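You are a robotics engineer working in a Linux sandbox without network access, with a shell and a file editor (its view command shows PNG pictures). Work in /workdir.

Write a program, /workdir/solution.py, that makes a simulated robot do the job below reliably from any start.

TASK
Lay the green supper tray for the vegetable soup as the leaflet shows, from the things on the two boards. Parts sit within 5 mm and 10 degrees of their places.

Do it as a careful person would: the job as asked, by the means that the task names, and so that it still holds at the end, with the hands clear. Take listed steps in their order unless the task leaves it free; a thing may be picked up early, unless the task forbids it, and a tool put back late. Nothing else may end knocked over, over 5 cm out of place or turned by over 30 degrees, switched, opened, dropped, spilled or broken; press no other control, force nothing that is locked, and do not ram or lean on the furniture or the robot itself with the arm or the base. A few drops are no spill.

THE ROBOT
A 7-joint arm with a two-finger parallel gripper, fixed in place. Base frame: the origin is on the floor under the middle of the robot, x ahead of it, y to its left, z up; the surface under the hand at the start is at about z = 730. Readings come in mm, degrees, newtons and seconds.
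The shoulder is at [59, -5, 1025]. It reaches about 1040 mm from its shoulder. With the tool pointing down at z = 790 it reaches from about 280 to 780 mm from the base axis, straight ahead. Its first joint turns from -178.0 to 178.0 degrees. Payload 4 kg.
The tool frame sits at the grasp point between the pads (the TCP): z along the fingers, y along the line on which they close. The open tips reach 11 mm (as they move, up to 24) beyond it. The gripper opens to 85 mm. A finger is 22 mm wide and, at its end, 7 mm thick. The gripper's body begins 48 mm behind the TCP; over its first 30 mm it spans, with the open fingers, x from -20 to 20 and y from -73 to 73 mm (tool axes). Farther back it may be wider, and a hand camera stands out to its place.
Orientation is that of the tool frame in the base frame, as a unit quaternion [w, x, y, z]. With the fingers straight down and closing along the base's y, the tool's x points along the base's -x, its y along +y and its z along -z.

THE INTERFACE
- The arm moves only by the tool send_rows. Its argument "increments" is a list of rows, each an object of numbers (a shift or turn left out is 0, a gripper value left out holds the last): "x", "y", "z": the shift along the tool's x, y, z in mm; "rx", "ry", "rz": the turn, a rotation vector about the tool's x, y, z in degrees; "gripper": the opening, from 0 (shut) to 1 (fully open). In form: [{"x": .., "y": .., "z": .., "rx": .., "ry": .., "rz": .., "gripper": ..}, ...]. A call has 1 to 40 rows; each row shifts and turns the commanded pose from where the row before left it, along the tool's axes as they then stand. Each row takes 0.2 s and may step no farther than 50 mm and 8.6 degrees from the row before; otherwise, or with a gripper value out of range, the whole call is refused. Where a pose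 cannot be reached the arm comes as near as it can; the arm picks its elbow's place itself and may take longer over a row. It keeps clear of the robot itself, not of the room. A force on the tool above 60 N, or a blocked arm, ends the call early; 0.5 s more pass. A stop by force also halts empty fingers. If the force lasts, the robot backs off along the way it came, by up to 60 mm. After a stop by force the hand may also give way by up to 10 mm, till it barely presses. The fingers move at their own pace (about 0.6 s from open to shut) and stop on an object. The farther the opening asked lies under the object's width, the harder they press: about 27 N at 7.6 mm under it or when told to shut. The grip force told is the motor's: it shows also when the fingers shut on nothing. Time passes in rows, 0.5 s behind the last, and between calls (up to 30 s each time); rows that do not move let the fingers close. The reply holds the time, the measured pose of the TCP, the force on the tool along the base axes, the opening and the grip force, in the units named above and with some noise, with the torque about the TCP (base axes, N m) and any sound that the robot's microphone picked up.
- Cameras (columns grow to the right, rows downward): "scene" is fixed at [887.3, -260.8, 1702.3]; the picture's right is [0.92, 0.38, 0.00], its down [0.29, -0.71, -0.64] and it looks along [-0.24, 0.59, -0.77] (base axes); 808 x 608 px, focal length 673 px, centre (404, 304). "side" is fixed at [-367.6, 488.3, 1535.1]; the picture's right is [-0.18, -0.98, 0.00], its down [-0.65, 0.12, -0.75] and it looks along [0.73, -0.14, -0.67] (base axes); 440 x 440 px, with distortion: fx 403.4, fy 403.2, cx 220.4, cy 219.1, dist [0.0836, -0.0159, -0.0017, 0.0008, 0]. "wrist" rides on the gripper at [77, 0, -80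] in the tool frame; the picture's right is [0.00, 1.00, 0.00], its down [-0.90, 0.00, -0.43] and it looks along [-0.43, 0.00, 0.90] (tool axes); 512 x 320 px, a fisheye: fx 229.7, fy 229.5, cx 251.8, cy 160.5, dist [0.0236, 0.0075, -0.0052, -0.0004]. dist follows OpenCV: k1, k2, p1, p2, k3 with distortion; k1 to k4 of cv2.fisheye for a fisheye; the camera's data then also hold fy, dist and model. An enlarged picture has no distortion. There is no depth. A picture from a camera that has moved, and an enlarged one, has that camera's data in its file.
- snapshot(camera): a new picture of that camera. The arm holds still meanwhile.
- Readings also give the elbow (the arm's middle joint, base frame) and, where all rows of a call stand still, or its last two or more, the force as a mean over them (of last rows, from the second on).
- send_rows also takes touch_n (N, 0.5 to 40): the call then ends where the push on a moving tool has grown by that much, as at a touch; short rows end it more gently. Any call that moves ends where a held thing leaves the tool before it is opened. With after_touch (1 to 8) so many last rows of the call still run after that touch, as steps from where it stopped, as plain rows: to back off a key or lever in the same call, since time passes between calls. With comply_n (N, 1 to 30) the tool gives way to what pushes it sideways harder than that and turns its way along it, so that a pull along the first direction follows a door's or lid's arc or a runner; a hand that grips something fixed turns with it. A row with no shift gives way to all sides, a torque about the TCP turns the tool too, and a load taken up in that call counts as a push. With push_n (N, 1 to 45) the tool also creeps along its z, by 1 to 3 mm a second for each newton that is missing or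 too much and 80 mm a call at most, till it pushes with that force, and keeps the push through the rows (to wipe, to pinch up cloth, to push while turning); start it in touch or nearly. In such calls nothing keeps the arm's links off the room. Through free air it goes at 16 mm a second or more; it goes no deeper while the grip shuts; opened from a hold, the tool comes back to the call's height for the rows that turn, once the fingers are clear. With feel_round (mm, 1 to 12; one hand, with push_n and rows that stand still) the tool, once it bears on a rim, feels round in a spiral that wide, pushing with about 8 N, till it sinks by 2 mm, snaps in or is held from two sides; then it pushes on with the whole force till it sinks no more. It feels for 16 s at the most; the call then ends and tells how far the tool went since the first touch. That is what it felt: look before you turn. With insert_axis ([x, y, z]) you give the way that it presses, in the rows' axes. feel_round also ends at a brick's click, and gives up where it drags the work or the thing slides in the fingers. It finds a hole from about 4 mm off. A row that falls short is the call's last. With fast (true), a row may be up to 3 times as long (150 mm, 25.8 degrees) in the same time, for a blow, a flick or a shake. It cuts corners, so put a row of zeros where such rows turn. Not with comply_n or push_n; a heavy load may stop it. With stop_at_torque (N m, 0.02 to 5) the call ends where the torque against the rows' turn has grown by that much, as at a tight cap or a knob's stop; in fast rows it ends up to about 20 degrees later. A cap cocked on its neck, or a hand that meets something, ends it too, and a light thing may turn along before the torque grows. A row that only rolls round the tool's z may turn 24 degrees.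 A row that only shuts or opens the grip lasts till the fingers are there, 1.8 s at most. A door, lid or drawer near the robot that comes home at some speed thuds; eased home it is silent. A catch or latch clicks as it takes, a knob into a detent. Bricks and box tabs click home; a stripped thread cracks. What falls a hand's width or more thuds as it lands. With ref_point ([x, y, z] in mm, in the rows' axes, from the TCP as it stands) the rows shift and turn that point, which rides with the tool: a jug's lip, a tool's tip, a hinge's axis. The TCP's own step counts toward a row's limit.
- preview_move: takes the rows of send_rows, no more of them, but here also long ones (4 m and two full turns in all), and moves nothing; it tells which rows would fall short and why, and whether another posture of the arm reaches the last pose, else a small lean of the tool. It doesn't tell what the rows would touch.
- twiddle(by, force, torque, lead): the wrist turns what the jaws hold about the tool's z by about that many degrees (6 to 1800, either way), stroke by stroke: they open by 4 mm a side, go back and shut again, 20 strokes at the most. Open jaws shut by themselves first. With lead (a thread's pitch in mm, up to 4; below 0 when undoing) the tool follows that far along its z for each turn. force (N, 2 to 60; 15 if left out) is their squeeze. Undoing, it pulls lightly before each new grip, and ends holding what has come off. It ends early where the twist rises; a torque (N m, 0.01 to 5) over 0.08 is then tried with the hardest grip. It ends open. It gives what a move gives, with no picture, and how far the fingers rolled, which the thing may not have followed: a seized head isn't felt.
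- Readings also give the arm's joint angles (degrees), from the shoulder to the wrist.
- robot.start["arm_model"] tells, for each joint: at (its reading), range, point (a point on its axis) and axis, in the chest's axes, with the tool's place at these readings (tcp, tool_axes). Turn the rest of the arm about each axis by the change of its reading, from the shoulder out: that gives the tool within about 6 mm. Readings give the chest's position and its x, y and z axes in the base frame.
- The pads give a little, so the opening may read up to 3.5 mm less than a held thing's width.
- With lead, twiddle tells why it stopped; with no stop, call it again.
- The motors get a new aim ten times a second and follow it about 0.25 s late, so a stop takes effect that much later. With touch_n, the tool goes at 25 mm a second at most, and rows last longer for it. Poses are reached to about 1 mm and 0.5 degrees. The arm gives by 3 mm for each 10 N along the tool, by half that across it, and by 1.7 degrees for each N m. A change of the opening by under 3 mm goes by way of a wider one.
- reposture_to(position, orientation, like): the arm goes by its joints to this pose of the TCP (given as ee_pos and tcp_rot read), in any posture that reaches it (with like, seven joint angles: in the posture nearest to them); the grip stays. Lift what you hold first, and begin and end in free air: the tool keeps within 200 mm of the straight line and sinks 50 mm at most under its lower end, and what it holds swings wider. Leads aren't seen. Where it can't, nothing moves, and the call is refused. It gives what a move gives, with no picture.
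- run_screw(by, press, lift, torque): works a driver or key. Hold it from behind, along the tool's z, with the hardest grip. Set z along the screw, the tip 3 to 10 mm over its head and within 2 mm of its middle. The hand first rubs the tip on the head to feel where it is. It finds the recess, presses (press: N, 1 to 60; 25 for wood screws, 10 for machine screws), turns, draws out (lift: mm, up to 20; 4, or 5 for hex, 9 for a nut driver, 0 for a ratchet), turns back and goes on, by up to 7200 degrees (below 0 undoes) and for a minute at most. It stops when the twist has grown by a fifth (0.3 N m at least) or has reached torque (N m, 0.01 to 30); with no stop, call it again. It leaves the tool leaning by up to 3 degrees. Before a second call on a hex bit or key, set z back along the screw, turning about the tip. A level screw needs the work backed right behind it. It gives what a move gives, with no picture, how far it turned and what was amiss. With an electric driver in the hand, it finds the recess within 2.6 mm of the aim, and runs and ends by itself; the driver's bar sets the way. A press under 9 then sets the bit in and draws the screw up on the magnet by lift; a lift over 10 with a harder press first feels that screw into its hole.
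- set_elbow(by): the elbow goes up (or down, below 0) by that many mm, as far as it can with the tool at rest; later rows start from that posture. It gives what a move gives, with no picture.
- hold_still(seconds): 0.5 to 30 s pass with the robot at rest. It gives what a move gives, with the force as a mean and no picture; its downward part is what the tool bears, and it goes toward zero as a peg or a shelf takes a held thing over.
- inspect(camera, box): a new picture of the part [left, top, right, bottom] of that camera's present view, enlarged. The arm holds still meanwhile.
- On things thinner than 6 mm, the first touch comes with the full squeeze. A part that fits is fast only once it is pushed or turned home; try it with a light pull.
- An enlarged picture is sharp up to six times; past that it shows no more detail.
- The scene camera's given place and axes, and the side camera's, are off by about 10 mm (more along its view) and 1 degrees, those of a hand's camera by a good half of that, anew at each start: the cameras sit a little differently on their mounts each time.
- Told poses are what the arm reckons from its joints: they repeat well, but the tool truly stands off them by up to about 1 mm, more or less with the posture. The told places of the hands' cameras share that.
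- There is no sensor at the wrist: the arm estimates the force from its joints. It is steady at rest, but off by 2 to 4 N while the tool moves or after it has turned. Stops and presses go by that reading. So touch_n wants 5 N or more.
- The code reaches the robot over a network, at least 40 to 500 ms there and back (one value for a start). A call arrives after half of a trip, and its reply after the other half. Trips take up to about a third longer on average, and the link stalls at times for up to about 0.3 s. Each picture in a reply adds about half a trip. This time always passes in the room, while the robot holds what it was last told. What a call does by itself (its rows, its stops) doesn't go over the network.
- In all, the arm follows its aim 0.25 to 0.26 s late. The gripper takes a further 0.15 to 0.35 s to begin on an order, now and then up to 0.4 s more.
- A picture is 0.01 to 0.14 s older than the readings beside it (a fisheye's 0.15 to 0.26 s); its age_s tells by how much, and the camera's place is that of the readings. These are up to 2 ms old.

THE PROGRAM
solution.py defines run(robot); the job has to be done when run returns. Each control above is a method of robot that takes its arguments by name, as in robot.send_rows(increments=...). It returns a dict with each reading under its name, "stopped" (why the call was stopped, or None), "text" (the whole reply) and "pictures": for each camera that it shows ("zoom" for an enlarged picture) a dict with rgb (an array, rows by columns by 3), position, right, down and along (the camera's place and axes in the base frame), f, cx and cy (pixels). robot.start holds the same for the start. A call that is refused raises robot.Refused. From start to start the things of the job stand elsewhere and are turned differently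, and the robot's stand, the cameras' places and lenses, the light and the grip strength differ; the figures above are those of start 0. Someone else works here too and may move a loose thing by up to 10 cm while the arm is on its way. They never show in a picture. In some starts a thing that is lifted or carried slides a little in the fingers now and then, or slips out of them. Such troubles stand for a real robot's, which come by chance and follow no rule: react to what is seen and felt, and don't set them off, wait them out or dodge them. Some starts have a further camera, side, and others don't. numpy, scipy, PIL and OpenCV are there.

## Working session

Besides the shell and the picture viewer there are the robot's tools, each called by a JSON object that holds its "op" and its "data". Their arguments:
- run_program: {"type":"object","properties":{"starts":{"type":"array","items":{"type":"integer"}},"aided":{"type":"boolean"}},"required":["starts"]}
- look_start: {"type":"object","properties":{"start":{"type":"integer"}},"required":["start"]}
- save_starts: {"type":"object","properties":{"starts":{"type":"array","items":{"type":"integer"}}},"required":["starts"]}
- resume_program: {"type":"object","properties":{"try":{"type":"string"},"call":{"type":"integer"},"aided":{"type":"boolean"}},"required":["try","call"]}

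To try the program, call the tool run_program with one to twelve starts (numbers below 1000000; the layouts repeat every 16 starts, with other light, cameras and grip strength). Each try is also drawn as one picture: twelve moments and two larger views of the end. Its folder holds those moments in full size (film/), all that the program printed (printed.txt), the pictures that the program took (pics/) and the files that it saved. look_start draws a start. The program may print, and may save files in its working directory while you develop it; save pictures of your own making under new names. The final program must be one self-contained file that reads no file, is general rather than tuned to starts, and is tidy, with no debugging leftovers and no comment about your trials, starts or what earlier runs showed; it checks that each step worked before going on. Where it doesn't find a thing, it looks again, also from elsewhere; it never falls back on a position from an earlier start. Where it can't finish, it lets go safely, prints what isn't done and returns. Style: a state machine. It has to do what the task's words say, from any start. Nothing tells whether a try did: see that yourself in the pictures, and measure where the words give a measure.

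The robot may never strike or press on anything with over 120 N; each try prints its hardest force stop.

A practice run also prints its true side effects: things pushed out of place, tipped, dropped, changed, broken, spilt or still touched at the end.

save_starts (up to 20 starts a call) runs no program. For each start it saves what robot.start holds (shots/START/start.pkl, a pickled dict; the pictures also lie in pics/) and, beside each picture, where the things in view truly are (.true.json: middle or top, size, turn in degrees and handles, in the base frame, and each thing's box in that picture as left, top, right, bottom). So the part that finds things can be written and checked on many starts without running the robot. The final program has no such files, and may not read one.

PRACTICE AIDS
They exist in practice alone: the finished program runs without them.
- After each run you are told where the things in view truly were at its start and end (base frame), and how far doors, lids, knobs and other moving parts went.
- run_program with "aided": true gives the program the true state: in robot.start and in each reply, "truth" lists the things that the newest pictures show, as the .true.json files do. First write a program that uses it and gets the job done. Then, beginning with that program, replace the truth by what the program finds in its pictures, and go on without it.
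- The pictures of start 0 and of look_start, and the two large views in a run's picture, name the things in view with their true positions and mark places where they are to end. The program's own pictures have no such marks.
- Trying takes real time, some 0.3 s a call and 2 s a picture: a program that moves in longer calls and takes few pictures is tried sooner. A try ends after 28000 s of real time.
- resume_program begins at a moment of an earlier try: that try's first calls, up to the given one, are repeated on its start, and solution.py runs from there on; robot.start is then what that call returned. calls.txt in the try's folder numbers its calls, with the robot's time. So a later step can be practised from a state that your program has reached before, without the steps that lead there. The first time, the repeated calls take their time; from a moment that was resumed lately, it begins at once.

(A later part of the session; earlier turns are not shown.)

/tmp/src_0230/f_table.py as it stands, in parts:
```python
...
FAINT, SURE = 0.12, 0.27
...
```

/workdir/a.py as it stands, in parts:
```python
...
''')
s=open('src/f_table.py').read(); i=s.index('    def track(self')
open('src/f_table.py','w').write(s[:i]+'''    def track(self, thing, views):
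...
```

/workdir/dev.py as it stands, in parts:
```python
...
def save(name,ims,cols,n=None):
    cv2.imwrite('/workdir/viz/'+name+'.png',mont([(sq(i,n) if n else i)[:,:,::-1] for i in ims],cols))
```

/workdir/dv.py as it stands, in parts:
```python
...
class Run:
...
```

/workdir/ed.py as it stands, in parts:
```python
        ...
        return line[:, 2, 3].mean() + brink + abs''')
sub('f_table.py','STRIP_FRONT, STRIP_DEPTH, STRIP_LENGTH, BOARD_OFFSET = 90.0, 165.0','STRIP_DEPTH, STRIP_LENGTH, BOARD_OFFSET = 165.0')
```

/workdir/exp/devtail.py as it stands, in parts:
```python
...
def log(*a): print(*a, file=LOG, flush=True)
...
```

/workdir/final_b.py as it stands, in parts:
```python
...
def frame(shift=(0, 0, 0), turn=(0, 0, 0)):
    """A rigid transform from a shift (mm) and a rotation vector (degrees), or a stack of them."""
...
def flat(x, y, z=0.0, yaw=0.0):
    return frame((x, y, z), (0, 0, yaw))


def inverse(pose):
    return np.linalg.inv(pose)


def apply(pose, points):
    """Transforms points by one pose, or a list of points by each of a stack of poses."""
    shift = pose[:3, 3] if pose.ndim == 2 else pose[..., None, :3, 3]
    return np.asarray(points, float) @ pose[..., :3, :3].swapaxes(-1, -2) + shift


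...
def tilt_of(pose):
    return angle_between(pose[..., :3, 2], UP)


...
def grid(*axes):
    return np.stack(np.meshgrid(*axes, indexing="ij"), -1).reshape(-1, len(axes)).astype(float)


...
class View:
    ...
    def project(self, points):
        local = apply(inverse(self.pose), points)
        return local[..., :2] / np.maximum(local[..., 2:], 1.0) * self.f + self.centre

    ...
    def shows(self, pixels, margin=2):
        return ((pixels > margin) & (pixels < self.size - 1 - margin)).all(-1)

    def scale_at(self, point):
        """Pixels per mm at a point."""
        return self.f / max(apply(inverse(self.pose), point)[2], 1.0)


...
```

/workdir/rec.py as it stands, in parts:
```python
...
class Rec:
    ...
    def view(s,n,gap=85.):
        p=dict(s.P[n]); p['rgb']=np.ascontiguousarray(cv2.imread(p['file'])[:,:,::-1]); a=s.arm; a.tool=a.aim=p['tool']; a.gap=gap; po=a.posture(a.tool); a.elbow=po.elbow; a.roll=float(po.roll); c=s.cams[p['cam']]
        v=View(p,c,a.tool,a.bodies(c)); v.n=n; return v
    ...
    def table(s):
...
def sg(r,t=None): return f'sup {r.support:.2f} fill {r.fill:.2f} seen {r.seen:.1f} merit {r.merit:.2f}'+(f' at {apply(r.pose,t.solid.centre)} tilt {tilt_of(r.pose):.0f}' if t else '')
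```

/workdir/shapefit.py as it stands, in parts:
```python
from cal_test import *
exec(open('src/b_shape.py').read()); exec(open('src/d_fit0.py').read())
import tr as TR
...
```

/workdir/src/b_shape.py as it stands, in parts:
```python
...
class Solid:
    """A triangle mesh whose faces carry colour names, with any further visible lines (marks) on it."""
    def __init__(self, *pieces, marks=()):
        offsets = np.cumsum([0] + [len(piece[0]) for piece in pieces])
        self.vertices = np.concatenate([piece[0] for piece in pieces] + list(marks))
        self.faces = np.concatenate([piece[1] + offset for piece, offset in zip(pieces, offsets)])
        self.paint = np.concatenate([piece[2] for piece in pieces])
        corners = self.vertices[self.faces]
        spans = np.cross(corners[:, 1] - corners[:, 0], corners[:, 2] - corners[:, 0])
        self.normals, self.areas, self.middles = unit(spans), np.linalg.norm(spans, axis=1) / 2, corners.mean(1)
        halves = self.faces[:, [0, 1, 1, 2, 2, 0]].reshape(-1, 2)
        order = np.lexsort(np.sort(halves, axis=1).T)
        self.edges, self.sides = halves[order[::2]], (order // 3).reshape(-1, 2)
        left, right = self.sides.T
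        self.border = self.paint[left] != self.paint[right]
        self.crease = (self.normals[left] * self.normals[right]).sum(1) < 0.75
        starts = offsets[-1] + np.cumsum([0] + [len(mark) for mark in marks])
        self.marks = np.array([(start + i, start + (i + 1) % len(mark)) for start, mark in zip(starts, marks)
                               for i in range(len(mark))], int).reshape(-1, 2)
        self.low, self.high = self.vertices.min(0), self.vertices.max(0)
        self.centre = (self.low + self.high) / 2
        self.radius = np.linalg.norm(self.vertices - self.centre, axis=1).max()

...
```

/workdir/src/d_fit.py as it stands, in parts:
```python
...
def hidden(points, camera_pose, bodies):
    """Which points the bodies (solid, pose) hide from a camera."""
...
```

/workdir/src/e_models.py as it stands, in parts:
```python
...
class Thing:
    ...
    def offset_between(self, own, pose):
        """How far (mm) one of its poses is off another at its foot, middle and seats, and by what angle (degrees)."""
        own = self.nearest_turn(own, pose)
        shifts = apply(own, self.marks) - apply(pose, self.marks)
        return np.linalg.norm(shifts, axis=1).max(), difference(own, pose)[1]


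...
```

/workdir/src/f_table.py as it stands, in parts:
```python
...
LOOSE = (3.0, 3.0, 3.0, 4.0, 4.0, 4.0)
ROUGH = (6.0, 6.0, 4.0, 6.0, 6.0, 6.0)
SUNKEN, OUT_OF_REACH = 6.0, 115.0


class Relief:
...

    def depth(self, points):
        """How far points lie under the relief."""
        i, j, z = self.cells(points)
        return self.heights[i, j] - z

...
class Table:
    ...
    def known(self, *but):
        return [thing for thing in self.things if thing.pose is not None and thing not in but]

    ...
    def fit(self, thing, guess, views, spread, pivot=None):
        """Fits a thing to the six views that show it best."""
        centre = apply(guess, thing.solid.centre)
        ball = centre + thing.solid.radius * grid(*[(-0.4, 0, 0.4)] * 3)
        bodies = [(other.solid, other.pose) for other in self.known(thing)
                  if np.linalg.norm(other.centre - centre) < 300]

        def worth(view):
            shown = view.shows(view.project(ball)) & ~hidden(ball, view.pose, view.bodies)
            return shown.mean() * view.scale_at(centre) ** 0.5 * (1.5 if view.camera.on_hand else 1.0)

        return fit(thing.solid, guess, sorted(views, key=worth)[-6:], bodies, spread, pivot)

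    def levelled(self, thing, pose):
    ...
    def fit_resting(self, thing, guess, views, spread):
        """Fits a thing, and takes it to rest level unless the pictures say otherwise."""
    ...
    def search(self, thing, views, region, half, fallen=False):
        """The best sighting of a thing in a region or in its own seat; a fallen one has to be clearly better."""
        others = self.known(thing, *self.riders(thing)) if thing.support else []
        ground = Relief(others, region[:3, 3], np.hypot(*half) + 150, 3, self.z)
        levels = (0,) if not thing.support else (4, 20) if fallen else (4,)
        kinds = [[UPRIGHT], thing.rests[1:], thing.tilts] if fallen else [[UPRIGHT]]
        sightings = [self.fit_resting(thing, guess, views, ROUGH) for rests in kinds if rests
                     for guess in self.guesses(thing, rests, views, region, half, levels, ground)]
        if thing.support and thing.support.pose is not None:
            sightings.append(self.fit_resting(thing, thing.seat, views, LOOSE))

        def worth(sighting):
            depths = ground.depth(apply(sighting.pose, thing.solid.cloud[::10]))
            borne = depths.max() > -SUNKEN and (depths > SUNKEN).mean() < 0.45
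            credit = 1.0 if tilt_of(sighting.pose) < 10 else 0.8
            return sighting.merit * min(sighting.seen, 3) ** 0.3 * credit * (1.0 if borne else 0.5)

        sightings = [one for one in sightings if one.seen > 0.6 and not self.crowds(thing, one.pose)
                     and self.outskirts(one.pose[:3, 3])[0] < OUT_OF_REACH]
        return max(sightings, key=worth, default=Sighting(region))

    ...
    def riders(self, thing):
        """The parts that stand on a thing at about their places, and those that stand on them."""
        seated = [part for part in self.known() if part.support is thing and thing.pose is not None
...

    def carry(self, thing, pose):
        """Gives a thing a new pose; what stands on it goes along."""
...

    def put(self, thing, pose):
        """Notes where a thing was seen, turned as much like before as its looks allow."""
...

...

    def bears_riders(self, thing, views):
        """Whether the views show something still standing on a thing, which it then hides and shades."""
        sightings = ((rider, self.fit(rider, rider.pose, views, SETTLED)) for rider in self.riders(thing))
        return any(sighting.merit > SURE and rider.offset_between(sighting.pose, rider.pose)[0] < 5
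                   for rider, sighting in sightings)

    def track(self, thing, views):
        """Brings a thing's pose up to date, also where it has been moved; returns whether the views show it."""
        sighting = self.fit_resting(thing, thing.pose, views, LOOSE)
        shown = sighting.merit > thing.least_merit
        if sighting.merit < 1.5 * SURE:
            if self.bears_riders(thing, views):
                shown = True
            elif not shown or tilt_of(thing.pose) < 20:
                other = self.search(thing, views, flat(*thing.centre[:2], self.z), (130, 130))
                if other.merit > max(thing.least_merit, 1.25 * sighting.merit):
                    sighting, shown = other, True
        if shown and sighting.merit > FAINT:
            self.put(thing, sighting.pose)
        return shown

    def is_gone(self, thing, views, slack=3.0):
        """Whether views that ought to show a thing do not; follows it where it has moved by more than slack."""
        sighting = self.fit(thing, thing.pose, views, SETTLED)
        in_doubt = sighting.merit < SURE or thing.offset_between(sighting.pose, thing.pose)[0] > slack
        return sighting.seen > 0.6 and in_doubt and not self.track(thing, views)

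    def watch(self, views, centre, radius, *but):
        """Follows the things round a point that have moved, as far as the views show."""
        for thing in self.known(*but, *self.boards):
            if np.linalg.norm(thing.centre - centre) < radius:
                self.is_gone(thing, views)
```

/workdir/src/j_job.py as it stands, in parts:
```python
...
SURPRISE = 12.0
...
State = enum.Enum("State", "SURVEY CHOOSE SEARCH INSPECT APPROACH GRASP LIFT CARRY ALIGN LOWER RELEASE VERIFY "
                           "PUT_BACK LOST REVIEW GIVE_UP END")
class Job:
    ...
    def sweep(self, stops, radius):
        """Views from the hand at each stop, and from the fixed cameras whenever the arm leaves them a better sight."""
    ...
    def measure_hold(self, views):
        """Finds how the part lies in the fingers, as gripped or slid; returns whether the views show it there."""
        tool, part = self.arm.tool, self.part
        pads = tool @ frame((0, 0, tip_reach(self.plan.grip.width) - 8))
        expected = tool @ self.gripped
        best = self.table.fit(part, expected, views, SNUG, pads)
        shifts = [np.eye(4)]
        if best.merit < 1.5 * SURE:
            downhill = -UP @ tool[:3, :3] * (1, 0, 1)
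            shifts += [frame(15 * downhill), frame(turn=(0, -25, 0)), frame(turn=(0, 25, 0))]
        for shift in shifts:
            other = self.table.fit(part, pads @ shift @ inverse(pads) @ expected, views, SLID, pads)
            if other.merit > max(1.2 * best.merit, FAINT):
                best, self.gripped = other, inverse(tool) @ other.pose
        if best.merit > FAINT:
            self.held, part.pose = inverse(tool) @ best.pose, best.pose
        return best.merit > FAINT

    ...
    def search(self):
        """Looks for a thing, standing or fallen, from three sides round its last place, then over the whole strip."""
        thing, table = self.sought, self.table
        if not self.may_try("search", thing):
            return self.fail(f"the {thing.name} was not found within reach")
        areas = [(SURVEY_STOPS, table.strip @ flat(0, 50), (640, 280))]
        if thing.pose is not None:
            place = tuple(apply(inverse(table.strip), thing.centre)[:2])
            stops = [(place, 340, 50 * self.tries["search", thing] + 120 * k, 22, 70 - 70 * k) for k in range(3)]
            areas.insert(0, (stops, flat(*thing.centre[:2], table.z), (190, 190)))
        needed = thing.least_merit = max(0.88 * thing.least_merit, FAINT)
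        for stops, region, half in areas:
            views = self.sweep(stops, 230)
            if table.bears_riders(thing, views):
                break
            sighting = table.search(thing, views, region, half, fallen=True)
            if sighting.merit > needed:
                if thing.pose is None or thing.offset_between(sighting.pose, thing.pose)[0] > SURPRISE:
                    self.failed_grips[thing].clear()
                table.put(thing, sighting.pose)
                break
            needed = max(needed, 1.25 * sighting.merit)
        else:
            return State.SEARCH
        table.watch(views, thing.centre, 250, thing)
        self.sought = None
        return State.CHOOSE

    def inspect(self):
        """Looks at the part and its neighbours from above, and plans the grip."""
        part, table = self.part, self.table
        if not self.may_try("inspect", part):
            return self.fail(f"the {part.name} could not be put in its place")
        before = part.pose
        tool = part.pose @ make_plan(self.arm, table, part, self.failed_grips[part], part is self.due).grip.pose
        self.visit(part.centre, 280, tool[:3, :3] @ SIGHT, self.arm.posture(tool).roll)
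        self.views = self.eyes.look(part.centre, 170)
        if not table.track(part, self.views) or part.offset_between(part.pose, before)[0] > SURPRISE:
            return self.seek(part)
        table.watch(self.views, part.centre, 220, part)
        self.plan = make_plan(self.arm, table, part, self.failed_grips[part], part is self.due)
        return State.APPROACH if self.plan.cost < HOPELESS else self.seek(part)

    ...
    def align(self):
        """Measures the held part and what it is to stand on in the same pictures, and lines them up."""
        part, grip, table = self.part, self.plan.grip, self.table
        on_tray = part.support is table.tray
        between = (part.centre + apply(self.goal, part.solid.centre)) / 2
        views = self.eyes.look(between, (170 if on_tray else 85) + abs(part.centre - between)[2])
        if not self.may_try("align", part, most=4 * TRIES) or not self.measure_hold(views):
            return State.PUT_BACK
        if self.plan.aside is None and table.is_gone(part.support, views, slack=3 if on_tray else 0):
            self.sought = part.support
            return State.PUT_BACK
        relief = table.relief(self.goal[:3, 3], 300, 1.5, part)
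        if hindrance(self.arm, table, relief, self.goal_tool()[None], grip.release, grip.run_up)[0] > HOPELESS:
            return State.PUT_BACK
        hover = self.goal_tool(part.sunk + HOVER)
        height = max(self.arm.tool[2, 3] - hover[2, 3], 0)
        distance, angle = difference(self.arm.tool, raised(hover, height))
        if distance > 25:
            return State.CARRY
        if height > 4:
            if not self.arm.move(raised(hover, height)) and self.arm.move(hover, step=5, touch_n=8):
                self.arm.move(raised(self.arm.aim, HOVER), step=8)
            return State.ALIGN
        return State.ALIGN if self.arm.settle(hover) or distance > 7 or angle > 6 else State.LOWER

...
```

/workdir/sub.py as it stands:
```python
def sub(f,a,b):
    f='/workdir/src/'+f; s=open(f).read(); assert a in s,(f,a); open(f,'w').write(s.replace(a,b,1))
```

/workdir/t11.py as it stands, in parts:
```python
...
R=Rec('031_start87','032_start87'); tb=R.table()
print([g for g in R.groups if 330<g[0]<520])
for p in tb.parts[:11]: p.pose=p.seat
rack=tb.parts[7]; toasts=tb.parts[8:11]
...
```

```bash
cd /workdir && cp -r src src_bak_1400 && python - <<'E'
from sub import sub
sub('f_table.py','''        """Fits a thing to the six views that show it best."""
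        centre = apply(guess, thing.solid.centre)
        ball = centre + thing.solid.radius * grid(*[(-0.4, 0, 0.4)] * 3)
        bodies = [(other.solid, other.pose) for other in self.known(thing)
                  if np.linalg.norm(other.centre - centre) < 300]

        def worth(view):
            shown = view.shows(view.project(ball)) & ~hidden(ball, view.pose, view.bodies)
            return shown.mean() * view.scale_at(centre) ** 0.5 * (1.5 if view.camera.on_hand else 1.0)

        return fit(thing.solid, guess, sorted(views, key=worth)[-6:], bodies, spread, pivot)
''','''        """Fits a thing to the six views that show it best; a part counts as one with what has been laid on it."""
        centre = apply(guess, thing.solid.centre)
        ball = centre + thing.solid.radius * grid(*[(-0.4, 0, 0.4)] * 3)

        def worth(view):
            shown = view.shows(view.project(ball)) & ~hidden(ball, view.pose, view.bodies)
            return shown.mean() * view.scale_at(centre) ** 0.5 * (1.5 if view.camera.on_hand else 1.0)

        def fit_with(*load):
            solid = thing.solid.joined([(rider.solid, inverse(thing.pose) @ rider.pose) for rider in load])
            bodies = [(other.solid, other.pose) for other in self.known(thing, *load)
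                      if np.linalg.norm(other.centre - centre) < 300]
            return fit(solid, guess, sorted(views, key=worth)[-6:], bodies, spread, pivot)

        laid = [rider for rider in self.riders(thing) if rider.laid and thing.support]
        sighting = fit_with(*laid)
        return max(sighting, fit_with(), key=lambda one: one.merit) if laid and sighting.merit < SURE else sighting
''')
sub('b_shape.py','''    def depth(self, points):
        """How far points lie within the box round the solid."""''','''    def joined(self, bodies):
        """This solid with others (solid, pose in its frame) as one."""
        pieces = [(apply(pose, solid.vertices), solid.faces, solid.paint) for solid, pose in bodies]
        return Solid((self.vertices, self.faces, self.paint), *pieces, marks=self.loops) if pieces else self

    def depth(self, points):
        """How far points lie within the box round the solid."""''')
sub('b_shape.py','''        offsets = np.cumsum([0] + [len(piece[0]) for piece in pieces])
''','''        offsets = np.cumsum([0] + [len(piece[0]) for piece in pieces])
        self.loops = marks
''')
s=open('src/f_table.py').read()
a=s.index('    def bears_riders'); b=s.index('    def is_gone')
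s=s[:a]+'''    def track(self, thing, views):
        """Brings a thing's pose up to date, also where it has been moved; returns whether the views show it."""
        sighting = self.fit_resting(thing, thing.pose, views, LOOSE)
        shown = sighting.merit > thing.least_merit * (0.6 if self.riders(thing) else 1)
        if not shown or sighting.merit < 1.5 * SURE and tilt_of(thing.pose) < 20:
            other = self.search(thing, views, flat(*thing.centre[:2], self.z), (130, 130))
            if other.merit > max(thing.least_merit, 1.25 * sighting.merit):
                sighting, shown = other, True
        if shown:
            self.put(thing, sighting.pose)
        return shown

'''+s[b:]
open('src/f_table.py','w').write(s)
sub('f_table.py','''        """The best sighting of a thing in a region or in its own seat; a fallen one has to be clearly better."""''',
'''        """The best sighting of a thing in a region, its seat or its last place; a fallen one must be clearly better."""''')
sub('f_table.py','''            sightings.append(self.fit_resting(thing, thing.seat, views, LOOSE))
''','''            sightings.append(self.fit_resting(thing, thing.seat, views, LOOSE))
        if thing.pose is not None:
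            sightings.append(self.fit_resting(thing, thing.pose, views, LOOSE))
''')
s=open('src/j_job.py').read()
a=s.index("        for stops, region, half in areas:"); b=s.index('    def inspect(self):')
s=s[:a]+'''        for stops, region, half in areas:
            views = self.sweep(stops, 230)
            sighting = table.search(thing, views, region, half, fallen=True)
            if sighting.merit > needed:
                if thing.pose is None or thing.offset_between(sighting.pose, thing.pose)[0] > SURPRISE:
                    self.failed_grips[thing].clear()
                table.put(thing, sighting.pose)
                table.watch(views, thing.centre, 250, thing)
                self.sought = None
                return State.CHOOSE
            needed = max(needed, 1.25 * sighting.merit)
        return State.SEARCH

'''+s[b:]
open('src/j_job.py','w').write(s)
E
sed -i 's/for p in tb.parts\[:11\]: p.pose=p.seat/for p in tb.parts[:11]: p.pose=p.seat; p.laid=True/' t11.py; cat >> t11.py <<'E'
V=R.views(452,453,454,456,458); print(sg(tb.search(rack,V,flat(*rack.centre[:2],tb.z),(190,190),True),rack))
old=[p.pose for p in tb.parts]
for d in (20,50,90):
    for p,o in zip(tb.parts,old): p.pose=o
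    tb.carry(rack,frame((d*.6,-d*.8,0))@rack.pose); print(d,tb.track(rack,V[:3]),rack.centre,sg(tb.search(rack,V,flat(*rack.centre[:2],tb.z),(190,190),True),rack))
E
python t11.py; grep -n "self.marks\|\.marks" src/*.py | cut -c1-140
```

```text
[[332, 333, 334], [336, 337, 338], [340, 341, 342], [344, 345, 346], [348, 349, 350], [353], [358, 359, 360], [362, 363, 364], [367, 368, 369], [375, 376, 377], [379, 380, 381], [384], [389, 390, 391], [393, 394, 395], [398, 399, 400], [409, 410, 411], [413, 414, 415], [417, 418, 419], [421, 422, 423], [425, 426, 427], [430], [435, 436, 437], [439, 440, 441], [444, 445, 446], [452, 453, 454], [456], [458], [460, 461, 462, 463, 464, 465], [467, 468], [470], [472], [474], [476], [478], [480, 481, 482], [484, 485, 486], [488], [491], [493, 494, 495, 496, 497, 498, 499], [501], [503], [505], [509], [511], [513], [515, 516, 517], [519, 520, 521]]
(421, 422, 423) ['wrist', 'scene', 'side'] settled sup 0.39 fill 0.46 seen 3.0 merit 0.36 at [560.2 145.9 747.6] tilt 0 | resting sup 0.39 fill 0.46 seen 3.0 merit 0.36 at [560.  146.2 747.5] tilt 0
(425, 426, 427) ['wrist', 'scene', 'side'] settled sup 0.40 fill 0.53 seen 3.0 merit 0.40 at [560.2 146.  747.5] tilt 0 | resting sup 0.40 fill 0.53 seen 3.0 merit 0.40 at [560.  146.3 747.5] tilt 0
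(435, 436, 437) ['wrist', 'scene', 'side'] settled sup 0.36 fill 0.34 seen 3.0 merit 0.24 at [560.5 146.7 747.4] tilt 0 | resting sup 0.35 fill 0.34 seen 3.0 merit 0.24 at [560.2 147.2 747.4] tilt 0
(439, 440, 441) ['wrist', 'scene', 'side'] settled sup 0.37 fill 0.39 seen 3.0 merit 0.29 at [560.1 146.7 747.5] tilt 0 | resting sup 0.37 fill 0.39 seen 3.0 merit 0.29 at [559.9 147.  747.4] tilt 0
(444, 445, 446) ['wrist', 'scene', 'side'] settled sup 0.36 fill 0.30 seen 3.0 merit 0.22 at [560.2 146.5 747.5] tilt 0 | resting sup 0.36 fill 0.31 seen 3.0 merit 0.22 at [560.  146.8 747.4] tilt 0
(452, 453, 454) ['wrist', 'scene', 'side'] settled sup 0.45 fill 0.58 seen 3.0 merit 0.45 at [560.5 146.5 747.6] tilt 0 | resting sup 0.45 fill 0.58 seen 3.0 merit 0.45 at [560.4 146.7 747.6] tilt 0
(456,) ['wrist'] settled sup 0.40 fill 0.44 seen 1.0 merit 0.36 at [560.9 147.2 747.6] tilt 0 | resting sup 0.41 fill 0.43 seen 1.0 merit 0.36 at [560.6 147.8 747.5] tilt 0
(458,) ['wrist'] settled sup 0.49 fill 0.40 seen 1.0 merit 0.39 at [560.1 146.3 747.5] tilt 0 | resting sup 0.49 fill 0.39 seen 1.0 merit 0.38 at [559.9 146.6 747.5] tilt 0
sup 0.44 fill 0.51 seen 5.0 merit 0.44 at [560.4 146.9 747.8] tilt 0
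20 True [560.4 146.7 747.6] sup 0.44 fill 0.51 seen 5.0 merit 0.44 at [560.4 146.9 747.8] tilt 0
50 True [560.4 146.7 747.6] sup 0.44 fill 0.51 seen 5.0 merit 0.44 at [560.4 146.9 747.8] tilt 0
90 True [560.4 146.7 747.6] sup 0.44 fill 0.51 seen 5.0 merit 0.44 at [560.4 146.9 747.8] tilt 0
src/b_shape.py:23:        self.marks = np.array([(start + i, start + (i + 1) % len(mark)) for start, mark in zip(starts, marks)
src/d_fit.py:47:    edges = np.r_[np.where(front[chosen, :1], solid.edges[chosen], solid.edges[chosen, ::-1]), solid.marks]
src/d_fit.py:48:    faces = np.r_[np.where(front[chosen, 0], *solid.sides[chosen].T), np.zeros(len(solid.marks), int)]
src/d_fit.py:49:    weights = np.r_[np.where(border[chosen], 1.0, 0.4), np.ones(len(solid.marks))]
src/d_fit.py:50:    border = np.r_[border[chosen], np.zeros(len(solid.marks), bool)]
src/e_models.py:116:        self.marks = [(0, 0, 0), solid.centre]
src/e_models.py:118:            support.marks.append(place[:3, 3])
src/e_models.py:152:        shifts = apply(own, self.marks) - apply(pose, self.marks)
```

```bash
cd /workdir && for s in 111 119; do awk '/^INSPECT saucer/{c=1} /^SHIFT bowl/{c=0} c' runs/033_start$s/log.txt | grep -v "^    pic\|fit [^s]\|fit sa[l]\|fit sp\|^CHOOSE\|=> choose" | awk '/^GRASP/{p=1} /^CHOOSE|^INSPECT/{p=0} p|| /=> inspect/' | cut -c1-210 | grep -v "^      fit saucer 1.5"; echo; done | head -120
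```

```text
  => inspect SEARCH cpu 0.9  TRUE err [-0.1  1.2 -1.4] yaw 0.0 tilt 0
  => inspect APPROACH cpu 1.1 cost 2.4 lean 46 strain 0.2 at [-414.5   38.     9.3] tilt 0 grip [52.7  9.3 13.2] TRUE err [ 0.5  0.8 -1.4] yaw 0.0 tilt 0
GRASP saucer t437.4
    f 1 t439.3 z 60 err [ 0.4 -0.  -0.5] [ 0.2 -0.   0.1] F [-0.4, -1.5, -0.2] gap 11.6 j [ -17 -114   24   72]   
    f 7 t441.6 z 38 err [ 0.5  0.6 -0.3] [ 0.2 -0.   0.1] F [-0.4, -1.1, -1.4] gap 11.6 j [ -16 -117   25   74] {'touch_n': 8}  
    f 2 t443.4 z 40 err [0.2 0.7 1. ] [ 0.3  0.1 -0.3] F [-0.8, 2.3, 1.7] gap 5.1 j [ -15 -117   25   74]   
  => grasp LIFT cpu 0.0  
LIFT saucer t443.4
    f 4 t445.1 z 64 err [ 0.2 -0.3 -0.6] [-0.5  0.1 -0.1] F [0.4, -0.6, -2.1] gap 4.1 j [ -20 -112   20   69]   
      fit saucer 0.8 1 sup 0.70 fill 0.92 seen 0.8 moved [ 0.1 -0.6 -1.1] [-0.7  0.6  0. ]
      fit saucer 6.0 1 sup 0.66 fill 0.94 seen 0.8 moved [-2.2  3.8 -4.1] [-1.   1.8  1.8]
  => lift CARRY cpu 0.1 hold change [-0.1  1.2  0.4] [-0.4 -0.4  0.7] support  TRUE err [-0.1  1.6 -0.8] yaw -0.0 tilt 12
CARRY saucer t445.1
    f 19 t451.4 z 74 err [-0.1  1.   0.6] [-0.1 -0.   0.1] F [0.4, 0.5, -0.7] gap 4.1 j [-12 -54  58  67]   
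  => carry ALIGN cpu 0.1  
ALIGN saucer t451.4
      fit saucer 0.8 2 sup 0.42 fill 0.73 seen 1.0 moved [-0.3 -0.  -1.8] [-1.4 -0.4  0.2]
      fit saucer 6.0 2 sup 0.47 fill 0.73 seen 1.0 moved [-0.8  1.  -2.6] [-2.1  0.   1.7]
    f 1 t453.9 z 75 err [-0.6  0.5  0.9] [-0.   0.1 -0.1] F [-0.4, -0.4, -1.9] gap 4.1 j [-12 -54  58  67]   
    f 7 t456.1 z 44 err [-0.2  0.5  0.9] [-0.   0.1 -0.1] F [1.2, -0.2, 0.3] gap 4.1 j [-11 -55  57  71] {'touch_n': 8}  
  => align ALIGN cpu 0.3 hold change [-0.3  1.5  1.1] [-1.4 -0.3  0.4] support TRUE err [ 1.4  0.5 -1.3] yaw 0.3 tilt 0 TRUE err [-0.8  2.2 -0.5] yaw -0.0 tilt 1
ALIGN saucer t456.1
      fit saucer 0.8 1 sup 0.38 fill 0.67 seen 0.8 moved [-0.4  0.5 -2.1] [-1.7 -0.5  0.1]
      fit saucer 6.0 1 sup 0.45 fill 0.69 seen 0.8 moved [-4.1  4.7 -4.4] [-1.7  0.6  2.3]
      fit saucer 6.0 1 sup 0.46 fill 0.70 seen 0.8 moved [-1.3  0.3 -1. ] [-1.4  0.8  2.1]
      fit saucer 6.0 1 sup 0.47 fill 0.69 seen 0.8 moved [12.8 21.6 -6.5] [  5.8 -10.1 -19. ]
      fit saucer 6.0 1 sup 0.32 fill 0.55 seen 0.9 moved [-6.  -5.4  1.1] [-3.5  5.3  9.9]
    f 1 t458.0 z 46 err [-0.1 -0.1  0.5] [ 0.  -0.1  0.2] F [-0.6, -0.2, -0.2] gap 4.1 j [-12 -57  55  73]   
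  => align ALIGN cpu 0.3 hold change [-0.6  0.5  7.1] [-1.3 -0.9  1.3] support TRUE err [ 1.4  0.5 -1.3] yaw 0.3 tilt 0 TRUE err [-4.  7. -3.] yaw -0.0 tilt 0
ALIGN saucer t458.0
      fit saucer 0.8 1 sup 0.47 fill 0.73 seen 0.8 moved [-0.   0.  -0.1] [-0.1  0.   0. ]
      fit saucer 6.0 1 sup 0.47 fill 0.73 seen 0.8 moved [-0.3  0.3 -0.3] [-0.1  0.1  0.2]
    f 1 t459.8 z 45 err [-0.3 -0.  -0. ] [-0.   0.1 -0.1] F [0.2, 0.2, -0.9] gap 4.1 j [-12 -57  55  74]   
  => align LOWER cpu 0.2 hold change [-0.6  0.6  7.2] [-1.4 -0.9  1.4] support TRUE err [ 1.4  0.5 -1.3] yaw 0.3 tilt 0 TRUE err [-3.5  6.9 -3.2] yaw 0.0 tilt 0
LOWER saucer t459.8
    f 7 t462.3 z 30 err [-0.1  0.5  4.7] [ 0.1 -0.2 -0.1] F [0.5, 0.5, 0.6] gap 4.1 j [-12 -57  54  75] {'touch_n': 6} stopped in row 7: the force on the tool changed by as much as was aske 
  => lower RELEASE cpu 0.0  
RELEASE saucer t462.3
    f 2 t463.8 z 30 err [0.  0.  0.1] [ 0.1 -0.   0.1] F [0.6, 0.5, 0.2] gap 9.9 j [-12 -57  54  75]   
    f 4 t465.7 z 47 err [ 0.1 -0.3  0.4] [-0.   0.2  0. ] F [1.4, 0.2, -0.2] gap 9.9 j [-10 -54  58  73]   
  => release VERIFY cpu 0.0  
VERIFY saucer t465.7
    f 17 t470.8 z 234 err [-0.3 -0.3  0. ] [-0.2 -0.2  0.2] F [-0.2, 1.3, 0.1] gap 85.3 j [-11  -6  57  68]   
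      fit saucer 3.0 3 sup 0.68 fill 0.88 seen 3.0 moved [ 5.  -6.6  3.4] [0.6 0.3 0. ]
      fit saucer 3.0 3 sup 0.69 fill 0.88 seen 3.0 moved [ 0.1 -0.1  0.3] [-0.  -0.  -0.2]
    f 4 t474.8 z 229 err [-0.1 -0.8 -0.7] [-0.2 -0.1  0.1] F [1.3, 1.3, -0.6] gap 85.3 j [-2  3 41 38]   
      fit saucer 3.0 6 sup 0.69 fill 0.88 seen 6.0 moved [ 0.3 -0.5  1.8] [ 0.2 -0.1 -0.1]
    f 15 t481.1 z 234 err [-0.2  0.2  0.1] [-0.2  0.   0.2] F [0.1, 1.2, 0.0] gap 85.3 j [ 12 -14  55 -30]   
      fit saucer 3.0 9 sup 0.72 fill 0.88 seen 6.0 moved [ 0.4 -0.4  1.5] [-0.1 -0.1  0.4]
    f 11 t486.6 z 233 err [-0.5  0.1 -0.7] [-0.   0.2  0. ] F [2.2, 1.6, -0.3] gap 85.3 j [ 4 10 64 -3]   
      fit saucer 3.0 12 sup 0.70 fill 0.85 seen 6.0 moved [0.3 0.  1.2] [-0.1 -0.1  0.6]
  => verify CHOOSE cpu 3.2 offset [7.7 0.5] [ 7.3 -1.1  1.6] TRUE err [ 1.   0.3 -1. ] yaw -0.0 tilt 0
  => inspect APPROACH cpu 1.5 cost 1.2 lean 47 strain 0.0 at [-78.9 -35.6   4. ] tilt 1 grip [52.7 -9.3 13.2] TRUE err [ 0.8 -0.7 -1.7] yaw -0.0 tilt 0
GRASP saucer t504.0
    f 1 t505.9 z 55 err [ 0.3  0.1 -0.1] [-0.   0.1  0.1] F [0.5, 1.9, -1.6] gap 11.6 j [  28  -69   74 -104]   
    f 7 t508.2 z 33 err [ 0.2  0.  -0.5] [-0.1  0.2 -0.1] F [0.9, -0.8, 1.6] gap 11.6 j [  27  -73   72 -102] {'touch_n': 8}  
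    f 2 t509.9 z 34 err [-0.3  0.4  0.9] [-0.4  0.2 -0.2] F [-0.1, 0.5, 4.3] gap 4.8 j [  27  -73   73 -102]   
  => grasp LIFT cpu 0.0  
LIFT saucer t509.9
    f 4 t511.6 z 59 err [ 0.1 -0.2 -0.1] [ 0.2  0.  -0. ] F [1.2, -0.3, -1.1] gap 3.7 j [  28  -71   73 -105]   
      fit saucer 0.8 1 sup 0.62 fill 0.93 seen 0.8 moved [ 0.7  0.4 -1.6] [-0.9 -0.6 -0.2]
      fit saucer 6.0 1 sup 0.63 fill 0.94 seen 0.8 moved [-0.2  2.5 -3.4] [-0.6 -0.4 -0.2]
  => lift CARRY cpu 0.1 hold change [-0.8 -1.2  1.1] [1.1 0.  0.1] support  TRUE err [-0.5  1.3 -0.7] yaw 0.0 tilt 12
CARRY saucer t511.6
    f 4 t514.1 z 76 err [-0.1 -0.9 -0.2] [ 0.1 -0.4  0.1] F [-0.1, 0.7, 0.2] gap 4.1 j [  23  -64   87 -105]   
  => carry ALIGN cpu 0.0  
ALIGN saucer t514.1
      fit saucer 0.8 3 sup 0.59 fill 0.91 seen 1.9 moved [ 0.5  0.5 -2.6] [-1.2 -1.3 -0.2]
      fit saucer 6.0 3 sup 0.59 fill 0.91 seen 1.9 moved [-0.1  1.5 -3.3] [-1.3 -1.4 -0.5]
    f 1 t517.5 z 75 err [ 0.9  0.4 -0.1] [-0.1  0.2 -0.2] F [1.6, -0.5, -0.1] gap 3.7 j [  22  -64   88 -105]   
    f 7 t519.8 z 43 err [-0.1  0.8  0.1] [ 0.1 -0.3  0.2] F [-1.0, 0.5, -1.6] gap 3.7 j [  22  -66   87 -103] {'touch_n': 8}  
  => align ALIGN cpu 0.4 hold change [-0.7 -2.2  1.4] [ 1.8 -0.  -0.1] support TRUE err [ 0.3  1.  -1.4] yaw 0.3 tilt 0 TRUE err [-0.1  0.5 -0.1] yaw -0.0 tilt 1
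ALIGN saucer t519.8
      fit saucer 0.8 3 sup 0.58 fill 0.89 seen 2.1 moved [ 0.1 -0.1 -2.6] [-1.2 -1.3 -0. ]
      fit saucer 6.0 3 sup 0.59 fill 0.90 seen 2.1 moved [-0.3  0.4 -3.1] [-1.3 -1.5 -0.3]
    f 1 t523.0 z 43 err [ 0.5  0.3 -0.4] [ 0.1 -0.1  0.1] F [-1.3, 1.1, -0.8] gap 3.7 j [  22  -66   87 -103]   
    f 1 t524.1 z 43 err [ 0.5  0.3 -0.3] [ 0.1 -0.1  0.1] F [-1.6, 1.0, -0.6] gap 3.7 j [  22  -66   87 -103]   
  => align LOWER cpu 0.5 hold change [ 0.  -2.3  1.3] [ 1.8 -0.  -0.1] support TRUE err [ 0.3  1.  -1.4] yaw 0.3 tilt 0 TRUE err [-0.6  0.9 -0.6] yaw 0.0 tilt 1
LOWER saucer t524.1
    f 7 t526.4 z 30 err [0.  0.  6.7] [-0.4 -0.2 -0.2] F [0.8, -1.5, 0.4] gap 3.7 j [  22  -66   86 -102] {'touch_n': 6} stopped in row 7: the force on the tool changed by as much as was aske 
  => lower RELEASE cpu 0.0  
RELEASE saucer t526.4
    f 2 t528.1 z 30 err [-0.6  0.3  0. ] [0.4 0.1 0.3] F [0.4, -0.4, 0.3] gap 9.9 j [  22  -66   86 -102]   
    f 4 t529.8 z 46 err [-0.   0.3  0.3] [0.3 0.1 0.2] F [0.3, -1.8, -0.8] gap 9.9 j [  23  -64   89 -104]   
  => release VERIFY cpu 0.0  
VERIFY saucer t529.8
    f 21 t535.1 z 234 err [-1.1  1.2  0.1] [-0.2  0.   0.1] F [0.2, -1.5, -0.9] gap 85.3 j [ 24   0  64 -84]   
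      fit saucer 3.0 3 sup 0.67 fill 0.88 seen 3.0 moved [0.7 0.5 1.2] [0.3 0.3 0.6]
  => verify CHOOSE cpu 0.5 offset [1.3 0.7] [-0.6  1.   0.7] TRUE err [ 1.5  0.7 -1.8] yaw 0.0 tilt 0

  => inspect APPROACH cpu 1.0 cost 1.9 lean 36 strain 0.0 at [-504.8   43.9    5.8] tilt 10 grip [ 46.3 -26.8  13.2] TRUE err [ 0.3 -1.5  0.7] yaw -0.0 tilt 10
GRASP saucer t315.1
    f 1 t316.2 z 76 err [-0.   0.  -0.4] [ 0.1 -0.  -0. ] F [1.2, 0.4, 3.0] gap 12.0 j [-31 -19  31   4]   
    f 7 t318.3 z 50 err [-0.1  0.2 -0.5] [ 0.1 -0.  -0. ] F [-0.1, 0.0, -0.2] gap 12.0 j [-31 -19  28   4] {'touch_n': 8}  
    f 2 t319.7 z 50 err [-0.4  0.2  0.1] [ 0.2 -0.  -0.2] F [-1.4, -0.8, 0.5] gap 4.4 j [-31 -19  28   4]   
  => grasp LIFT cpu 0.0  
LIFT saucer t319.7
    f 4 t321.1 z 75 err [-0.4 -0.  -0.7] [-0.1 -0.1 -0.1] F [-0.7, -0.4, -2.4] gap 3.6 j [-30 -19  30   2]   
      fit saucer 0.8 3 sup 0.50 fill 0.71 seen 1.9 moved [ 0.1 -1.3 -3.4] [-2.6 -1.  -0. ]
      fit saucer 6.0 3 sup 0.51 fill 0.73 seen 1.9 moved [-0.7  0.6 -5.8] [-3.8  0.5  2. ]
  => lift CARRY cpu 0.3 hold change [-1.   2.8  2.1] [-2.6 -0.5  0.7] support  TRUE err [-1.1 -1.1  1.8] yaw 0.0 tilt 24
CARRY saucer t321.1
    f 26 t327.4 z 98 err [-1.4 -1.4  0.8] [-0.1 -0.   0.1] F [-0.5, 0.6, -1.4] gap 3.6 j [-38 -16  73  38]   
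  => carry ALIGN cpu 0.1  
ALIGN saucer t329.3
      fit saucer 0.8 2 sup 0.14 fill 0.32 seen 1.5 moved [-0.2 -0.2 -0. ] [-0.1  0.   0.1]
      fit saucer 6.0 2 sup 0.34 fill 0.37 seen 1.6 moved [-3.1  1.8 -8.6] [-5.3 -1.4  3.3]
      fit saucer 6.0 2 sup 0.34 fill 0.36 seen 1.6 moved [ 0.6 -3.5 -5. ] [-5.2 -1.4  3.2]
      fit saucer 6.0 2 sup 0.35 fill 0.38 seen 1.6 moved [ 13.4  19.2 -11. ] [  2.4 -12.4 -19.5]
      fit saucer 6.0 2 sup 0.20 fill 0.34 seen 1.5 moved [-14.8   0.1  -6.5] [-5.3  6.1 13. ]
    f 1 t331.0 z 99 err [-0.8 -0.7  1. ] [-0.   0.1 -0.2] F [-1.2, 0.6, -0.3] gap 3.6 j [ -6 -44  83  60]   
    f 11 t333.8 z 48 err [-0.1 -0.3  0.9] [-0.  -0.  -0.1] F [1.1, -0.4, -0.8] gap 3.6 j [ -6 -44  81  62] {'touch_n': 8}  
  => align ALIGN cpu 0.7 hold change [-1.6  5.8  7.2] [-5.2 -1.1  1.5] support TRUE err [3.2 4.1 1.6] yaw 0.6 tilt 0 TRUE err [-2.3  2.6  0.4] yaw -0.0 tilt 4
ALIGN saucer t333.8
      fit saucer 0.8 3 sup 0.43 fill 0.51 seen 2.1 moved [ 0.2 -0.7 -0.9] [-0.8 -0.5  0.1]
      fit saucer 6.0 3 sup 0.43 fill 0.51 seen 2.1 moved [ 1.1 -2.2 -0.2] [-0.9 -0.7 -0. ]
    f 1 t335.3 z 48 err [-0.1 -0.9  1.2] [-0.1  0.3  0.3] F [-0.1, -2.2, -2.1] gap 3.6 j [ -6 -44  81  62]   
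    f 1 t336.1 z 48 err [-0.2  0.3  0.7] [-0.2 -0.1 -0. ] F [0.4, -2.6, -0.8] gap 3.6 j [ -6 -44  81  62]   
  => align LOWER cpu 0.5 hold change [-1.8  6.9  6.9] [-6.1 -1.1  1.4] support TRUE err [3.2 4.1 1.6] yaw 0.6 tilt 0 TRUE err [-1.7  2.  -0.6] yaw -0.0 tilt 2
LOWER saucer t336.1
```

```bash
cd /workdir && grep -v "^    f \|^    pic" runs/033_start119/log.txt | awk '/^VERIFY almond/{c=1} /^SHIFT bowl/{c=0} c' | grep -E "^[A-Z]|fit tray|search tray" | cut -c1-150 | head -70; python - <<'E'
import glob,re,numpy as np
e=[]
for f in glob.glob('/workdir/runs/03[23]_*/log.txt'):
    for l in open(f):
        if l.startswith('ALIGN'): p=l[6:].rsplit(' ',1)[0]
        m=re.search(r'=> align LOWER.*support TRUE err \[(.*?)\]',l)
        if m and p in('cruet block','saucer','toast rack','spoon'): e.append((round(float(np.hypot(*map(float,m[1].split()[:2]))),1),p,f[18:26]))
print(sorted(e)[-8:],len(e))
E
```

```text
VERIFY almond oil cruet t292.9
      fit tray 3.0 3 sup 0.57 fill 0.88 seen 2.4 moved [-0.9  0.4 -0.5] [-0.   0.1  0.1]
      fit tray 1.5 3 sup 0.56 fill 0.88 seen 2.4 moved [ 0.1 -0.2 -0.7] [-0.1  0.   0. ]
CHOOSE almond oil cruet t294.5
SHIFT saucer 19 284 28
SEARCH saucer t294.5
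CHOOSE saucer t306.2
INSPECT saucer t306.2
APPROACH saucer t310.6
GRASP saucer t315.1
LIFT saucer t319.7
CARRY saucer t321.1
ALIGN saucer t329.3
      fit tray 1.5 2 sup 0.35 fill 0.77 seen 1.0 moved [3.3 2.3 0.2] [-0.1  0.1  0.2]
      fit tray 3.0 2 sup 0.43 fill 0.81 seen 1.0 moved [2.1 2.9 3.1] [-1.2 -1.2 -1.3]
      fit tray 3.0 2 sup 0.45 fill 0.82 seen 1.0 moved [0.5 0.5 0.6] [ 0.4 -0.3 -0.1]
      fit tray 1.5 2 sup 0.36 fill 0.77 seen 1.0 moved [1.4 0.5 0. ] [-0.1  0.   1.5]
      fit tray 1.5 2 sup 0.35 fill 0.77 seen 1.0 moved [3.3 2.  0.1] [-0.1  0.1  0.2]
ALIGN saucer t333.8
      fit tray 1.5 3 sup 0.36 fill 0.64 seen 0.8 moved [-0.6 -1.1  0. ] [-0.1  0.1  0.2]
LOWER saucer t336.1
RELEASE saucer t338.2
VERIFY saucer t341.2
      fit tray 3.0 3 sup 0.58 fill 0.83 seen 1.9 moved [-4.1 -2.8 -2. ] [ 0.1 -0.  -0.1]
      fit tray 3.0 3 sup 0.58 fill 0.83 seen 1.9 moved [-0.1 -0.  -0. ] [ 0. -0. -0.]
      fit tray 1.5 3 sup 0.56 fill 0.83 seen 1.9 moved [ 0.1 -0.3 -1. ] [-0. -0.  0.]
      fit tray 1.5 3 sup 0.55 fill 0.82 seen 1.9 moved [-3.4 -2.6 -0.8] [ 0.  -0.  -0.1]
      fit tray 3.0 6 sup 0.54 fill 0.87 seen 3.7 moved [ 0.3  0.3 -0.9] [ 0.  0. -0.]
      fit tray 1.5 6 sup 0.53 fill 0.86 seen 3.7 moved [ 0.7 -0.4 -0.5] [-0. -0. -0.]
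      fit tray 3.0 9 sup 0.61 fill 0.85 seen 3.8 moved [ 0.1 -0.3 -0.5] [ 0.  -0.1 -0. ]
      fit tray 1.5 9 sup 0.54 fill 0.85 seen 3.8 moved [-0.4  0.5 -0.2] [-0.4 -0.4 -0.1]
      fit tray 3.0 12 sup 0.59 fill 0.80 seen 3.7 moved [-0.6  0.2 -2. ] [0.5 0.3 0.1]
      fit tray 1.5 12 sup 0.58 fill 0.79 seen 3.8 moved [ 0.8 -0.7 -0.8] [ 0.1 -0.1 -0.1]
CHOOSE saucer t354.4
INSPECT saucer t354.4
      fit tray 1.5 3 sup 0.58 fill 0.90 seen 1.4 moved [-0.1  0.1  0.1] [-0.1 -0.1 -0.1]
APPROACH saucer t359.6
GRASP saucer t364.5
LIFT saucer t368.8
CARRY saucer t370.2
ALIGN saucer t372.4
      fit tray 1.5 2 sup 0.25 fill 0.81 seen 1.1 moved [0.9 0.7 0.1] [-0.1 -0.  -0.2]
      fit tray 3.0 2 sup 0.39 fill 0.86 seen 1.1 moved [1.5 3.  3.2] [-1.1 -1.3 -1.2]
      fit tray 3.0 2 sup 0.39 fill 0.86 seen 1.1 moved [0.1 0.3 0.2] [ 0.1 -0.1  0. ]
      fit tray 1.5 2 sup 0.33 fill 0.83 seen 1.1 moved [ 1.1 -0.1  0. ] [-0.1  0.1  1.5]
      fit tray 1.5 2 sup 0.33 fill 0.82 seen 1.1 moved [2.7 1.6 0.1] [-0.1  0.1  0.3]
ALIGN saucer t377.4
      fit tray 1.5 2 sup 0.38 fill 0.67 seen 0.6 moved [0.6 0.4 0. ] [-0.1  0.  -0.2]
LOWER saucer t379.5
RELEASE saucer t381.6
VERIFY saucer t384.4
      fit tray 3.0 3 sup 0.57 fill 0.82 seen 1.9 moved [-3.4 -2.9 -2.2] [ 0.1 -0.1 -0.3]
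      fit tray 3.0 3 sup 0.56 fill 0.82 seen 1.9 moved [-0.1 -0.1 -0.1] [ 0. -0. -0.]
      fit tray 1.5 3 sup 0.54 fill 0.81 seen 1.9 moved [ 0.6  0.1 -0.8] [-0.1 -0.  -0. ]
      fit tray 1.5 3 sup 0.54 fill 0.82 seen 1.9 moved [-2.5 -2.6 -0.7] [-0.  -0.1 -0.4]
CHOOSE saucer t387.7
[(2.5, 'cruet block', 'start118'), (2.5, 'cruet block', 'start87/'), (2.8, 'saucer', 'start118'), (2.8, 'spoon', 'start109'), (3.5, 'toast rack', 'start75/'), (3.6, 'saucer', 'start75/'), (4.5, 'saucer', 'start119'), (5.2, 'saucer', 'start119')] 64
```

```bash
cd /workdir && python - <<'E'
from sub import sub
sub('f_table.py','''    def track(self, thing, views):
        """Brings a thing's pose up to date, also where it has been moved; returns whether the views show it."""''',
'''    def track(self, thing, views, slack=0.0):
        """Follows a thing that has moved by more than slack, also far; returns whether the views show it."""''')
sub('f_table.py','''        if shown:
            self.put(thing, sighting.pose)
        return shown

    def is_gone(self, thing, views, slack=3.0):
        """Whether views that ought to show a thing do not; follows it where it has moved by more than slack."""''','''        if shown and thing.offset_between(sighting.pose, thing.pose)[0] > slack:
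            self.put(thing, sighting.pose)
        return shown

    def is_gone(self, thing, views, slack):
        """Whether views that ought to show a thing do not; follows it where it has moved by more than slack."""''')
sub('f_table.py','not self.track(thing, views)\n','not self.track(thing, views, slack)\n')
sub('f_table.py','''                self.is_gone(thing, views)
''','''                self.is_gone(thing, views, PART_SLACK if thing.support else TRAY_SLACK)
''')
sub('f_table.py','SUNKEN, OUT_OF_REACH = 6.0, 115.0\n','SUNKEN, OUT_OF_REACH = 6.0, 115.0\nPART_SLACK, TRAY_SLACK = 3.0, 8.0\n')
sub('j_job.py','slack=3 if on_tray else 0','TRAY_SLACK if on_tray else 0')
sub('j_job.py','if other.merit > max(1.2 * best.merit, FAINT):','if other.merit > max((1.2 if other.seen > 1.2 else 1.35) * best.merit, FAINT):')
E
cat > t13.py <<'E'
from dv import *
R=Run('021_start108'); ims=[R.view(n).rgb for n in (288,289,290,291,292,293)]
print([ (t['centre'],t['yaw'],t['tilt']) for t in R.R[288]['truth'] if t['name']=='yellow spoon'])
save('t',ims,3,420)
E
python t13.py; grep DROP runs/021_start108/log.txt
```

```text
[([391.0, 339.0, 790.0], -111.0, 61)]
DROP olive oil cruet 0.29 [177.4 151.   99.6]
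DROP toast 0.28 [348.8   5.7  58.6]
DROP toast 0.85 [167.4  -2.1  93. ]
DROP spoon 0.8 [-95.8 -14.5  88.4]
```

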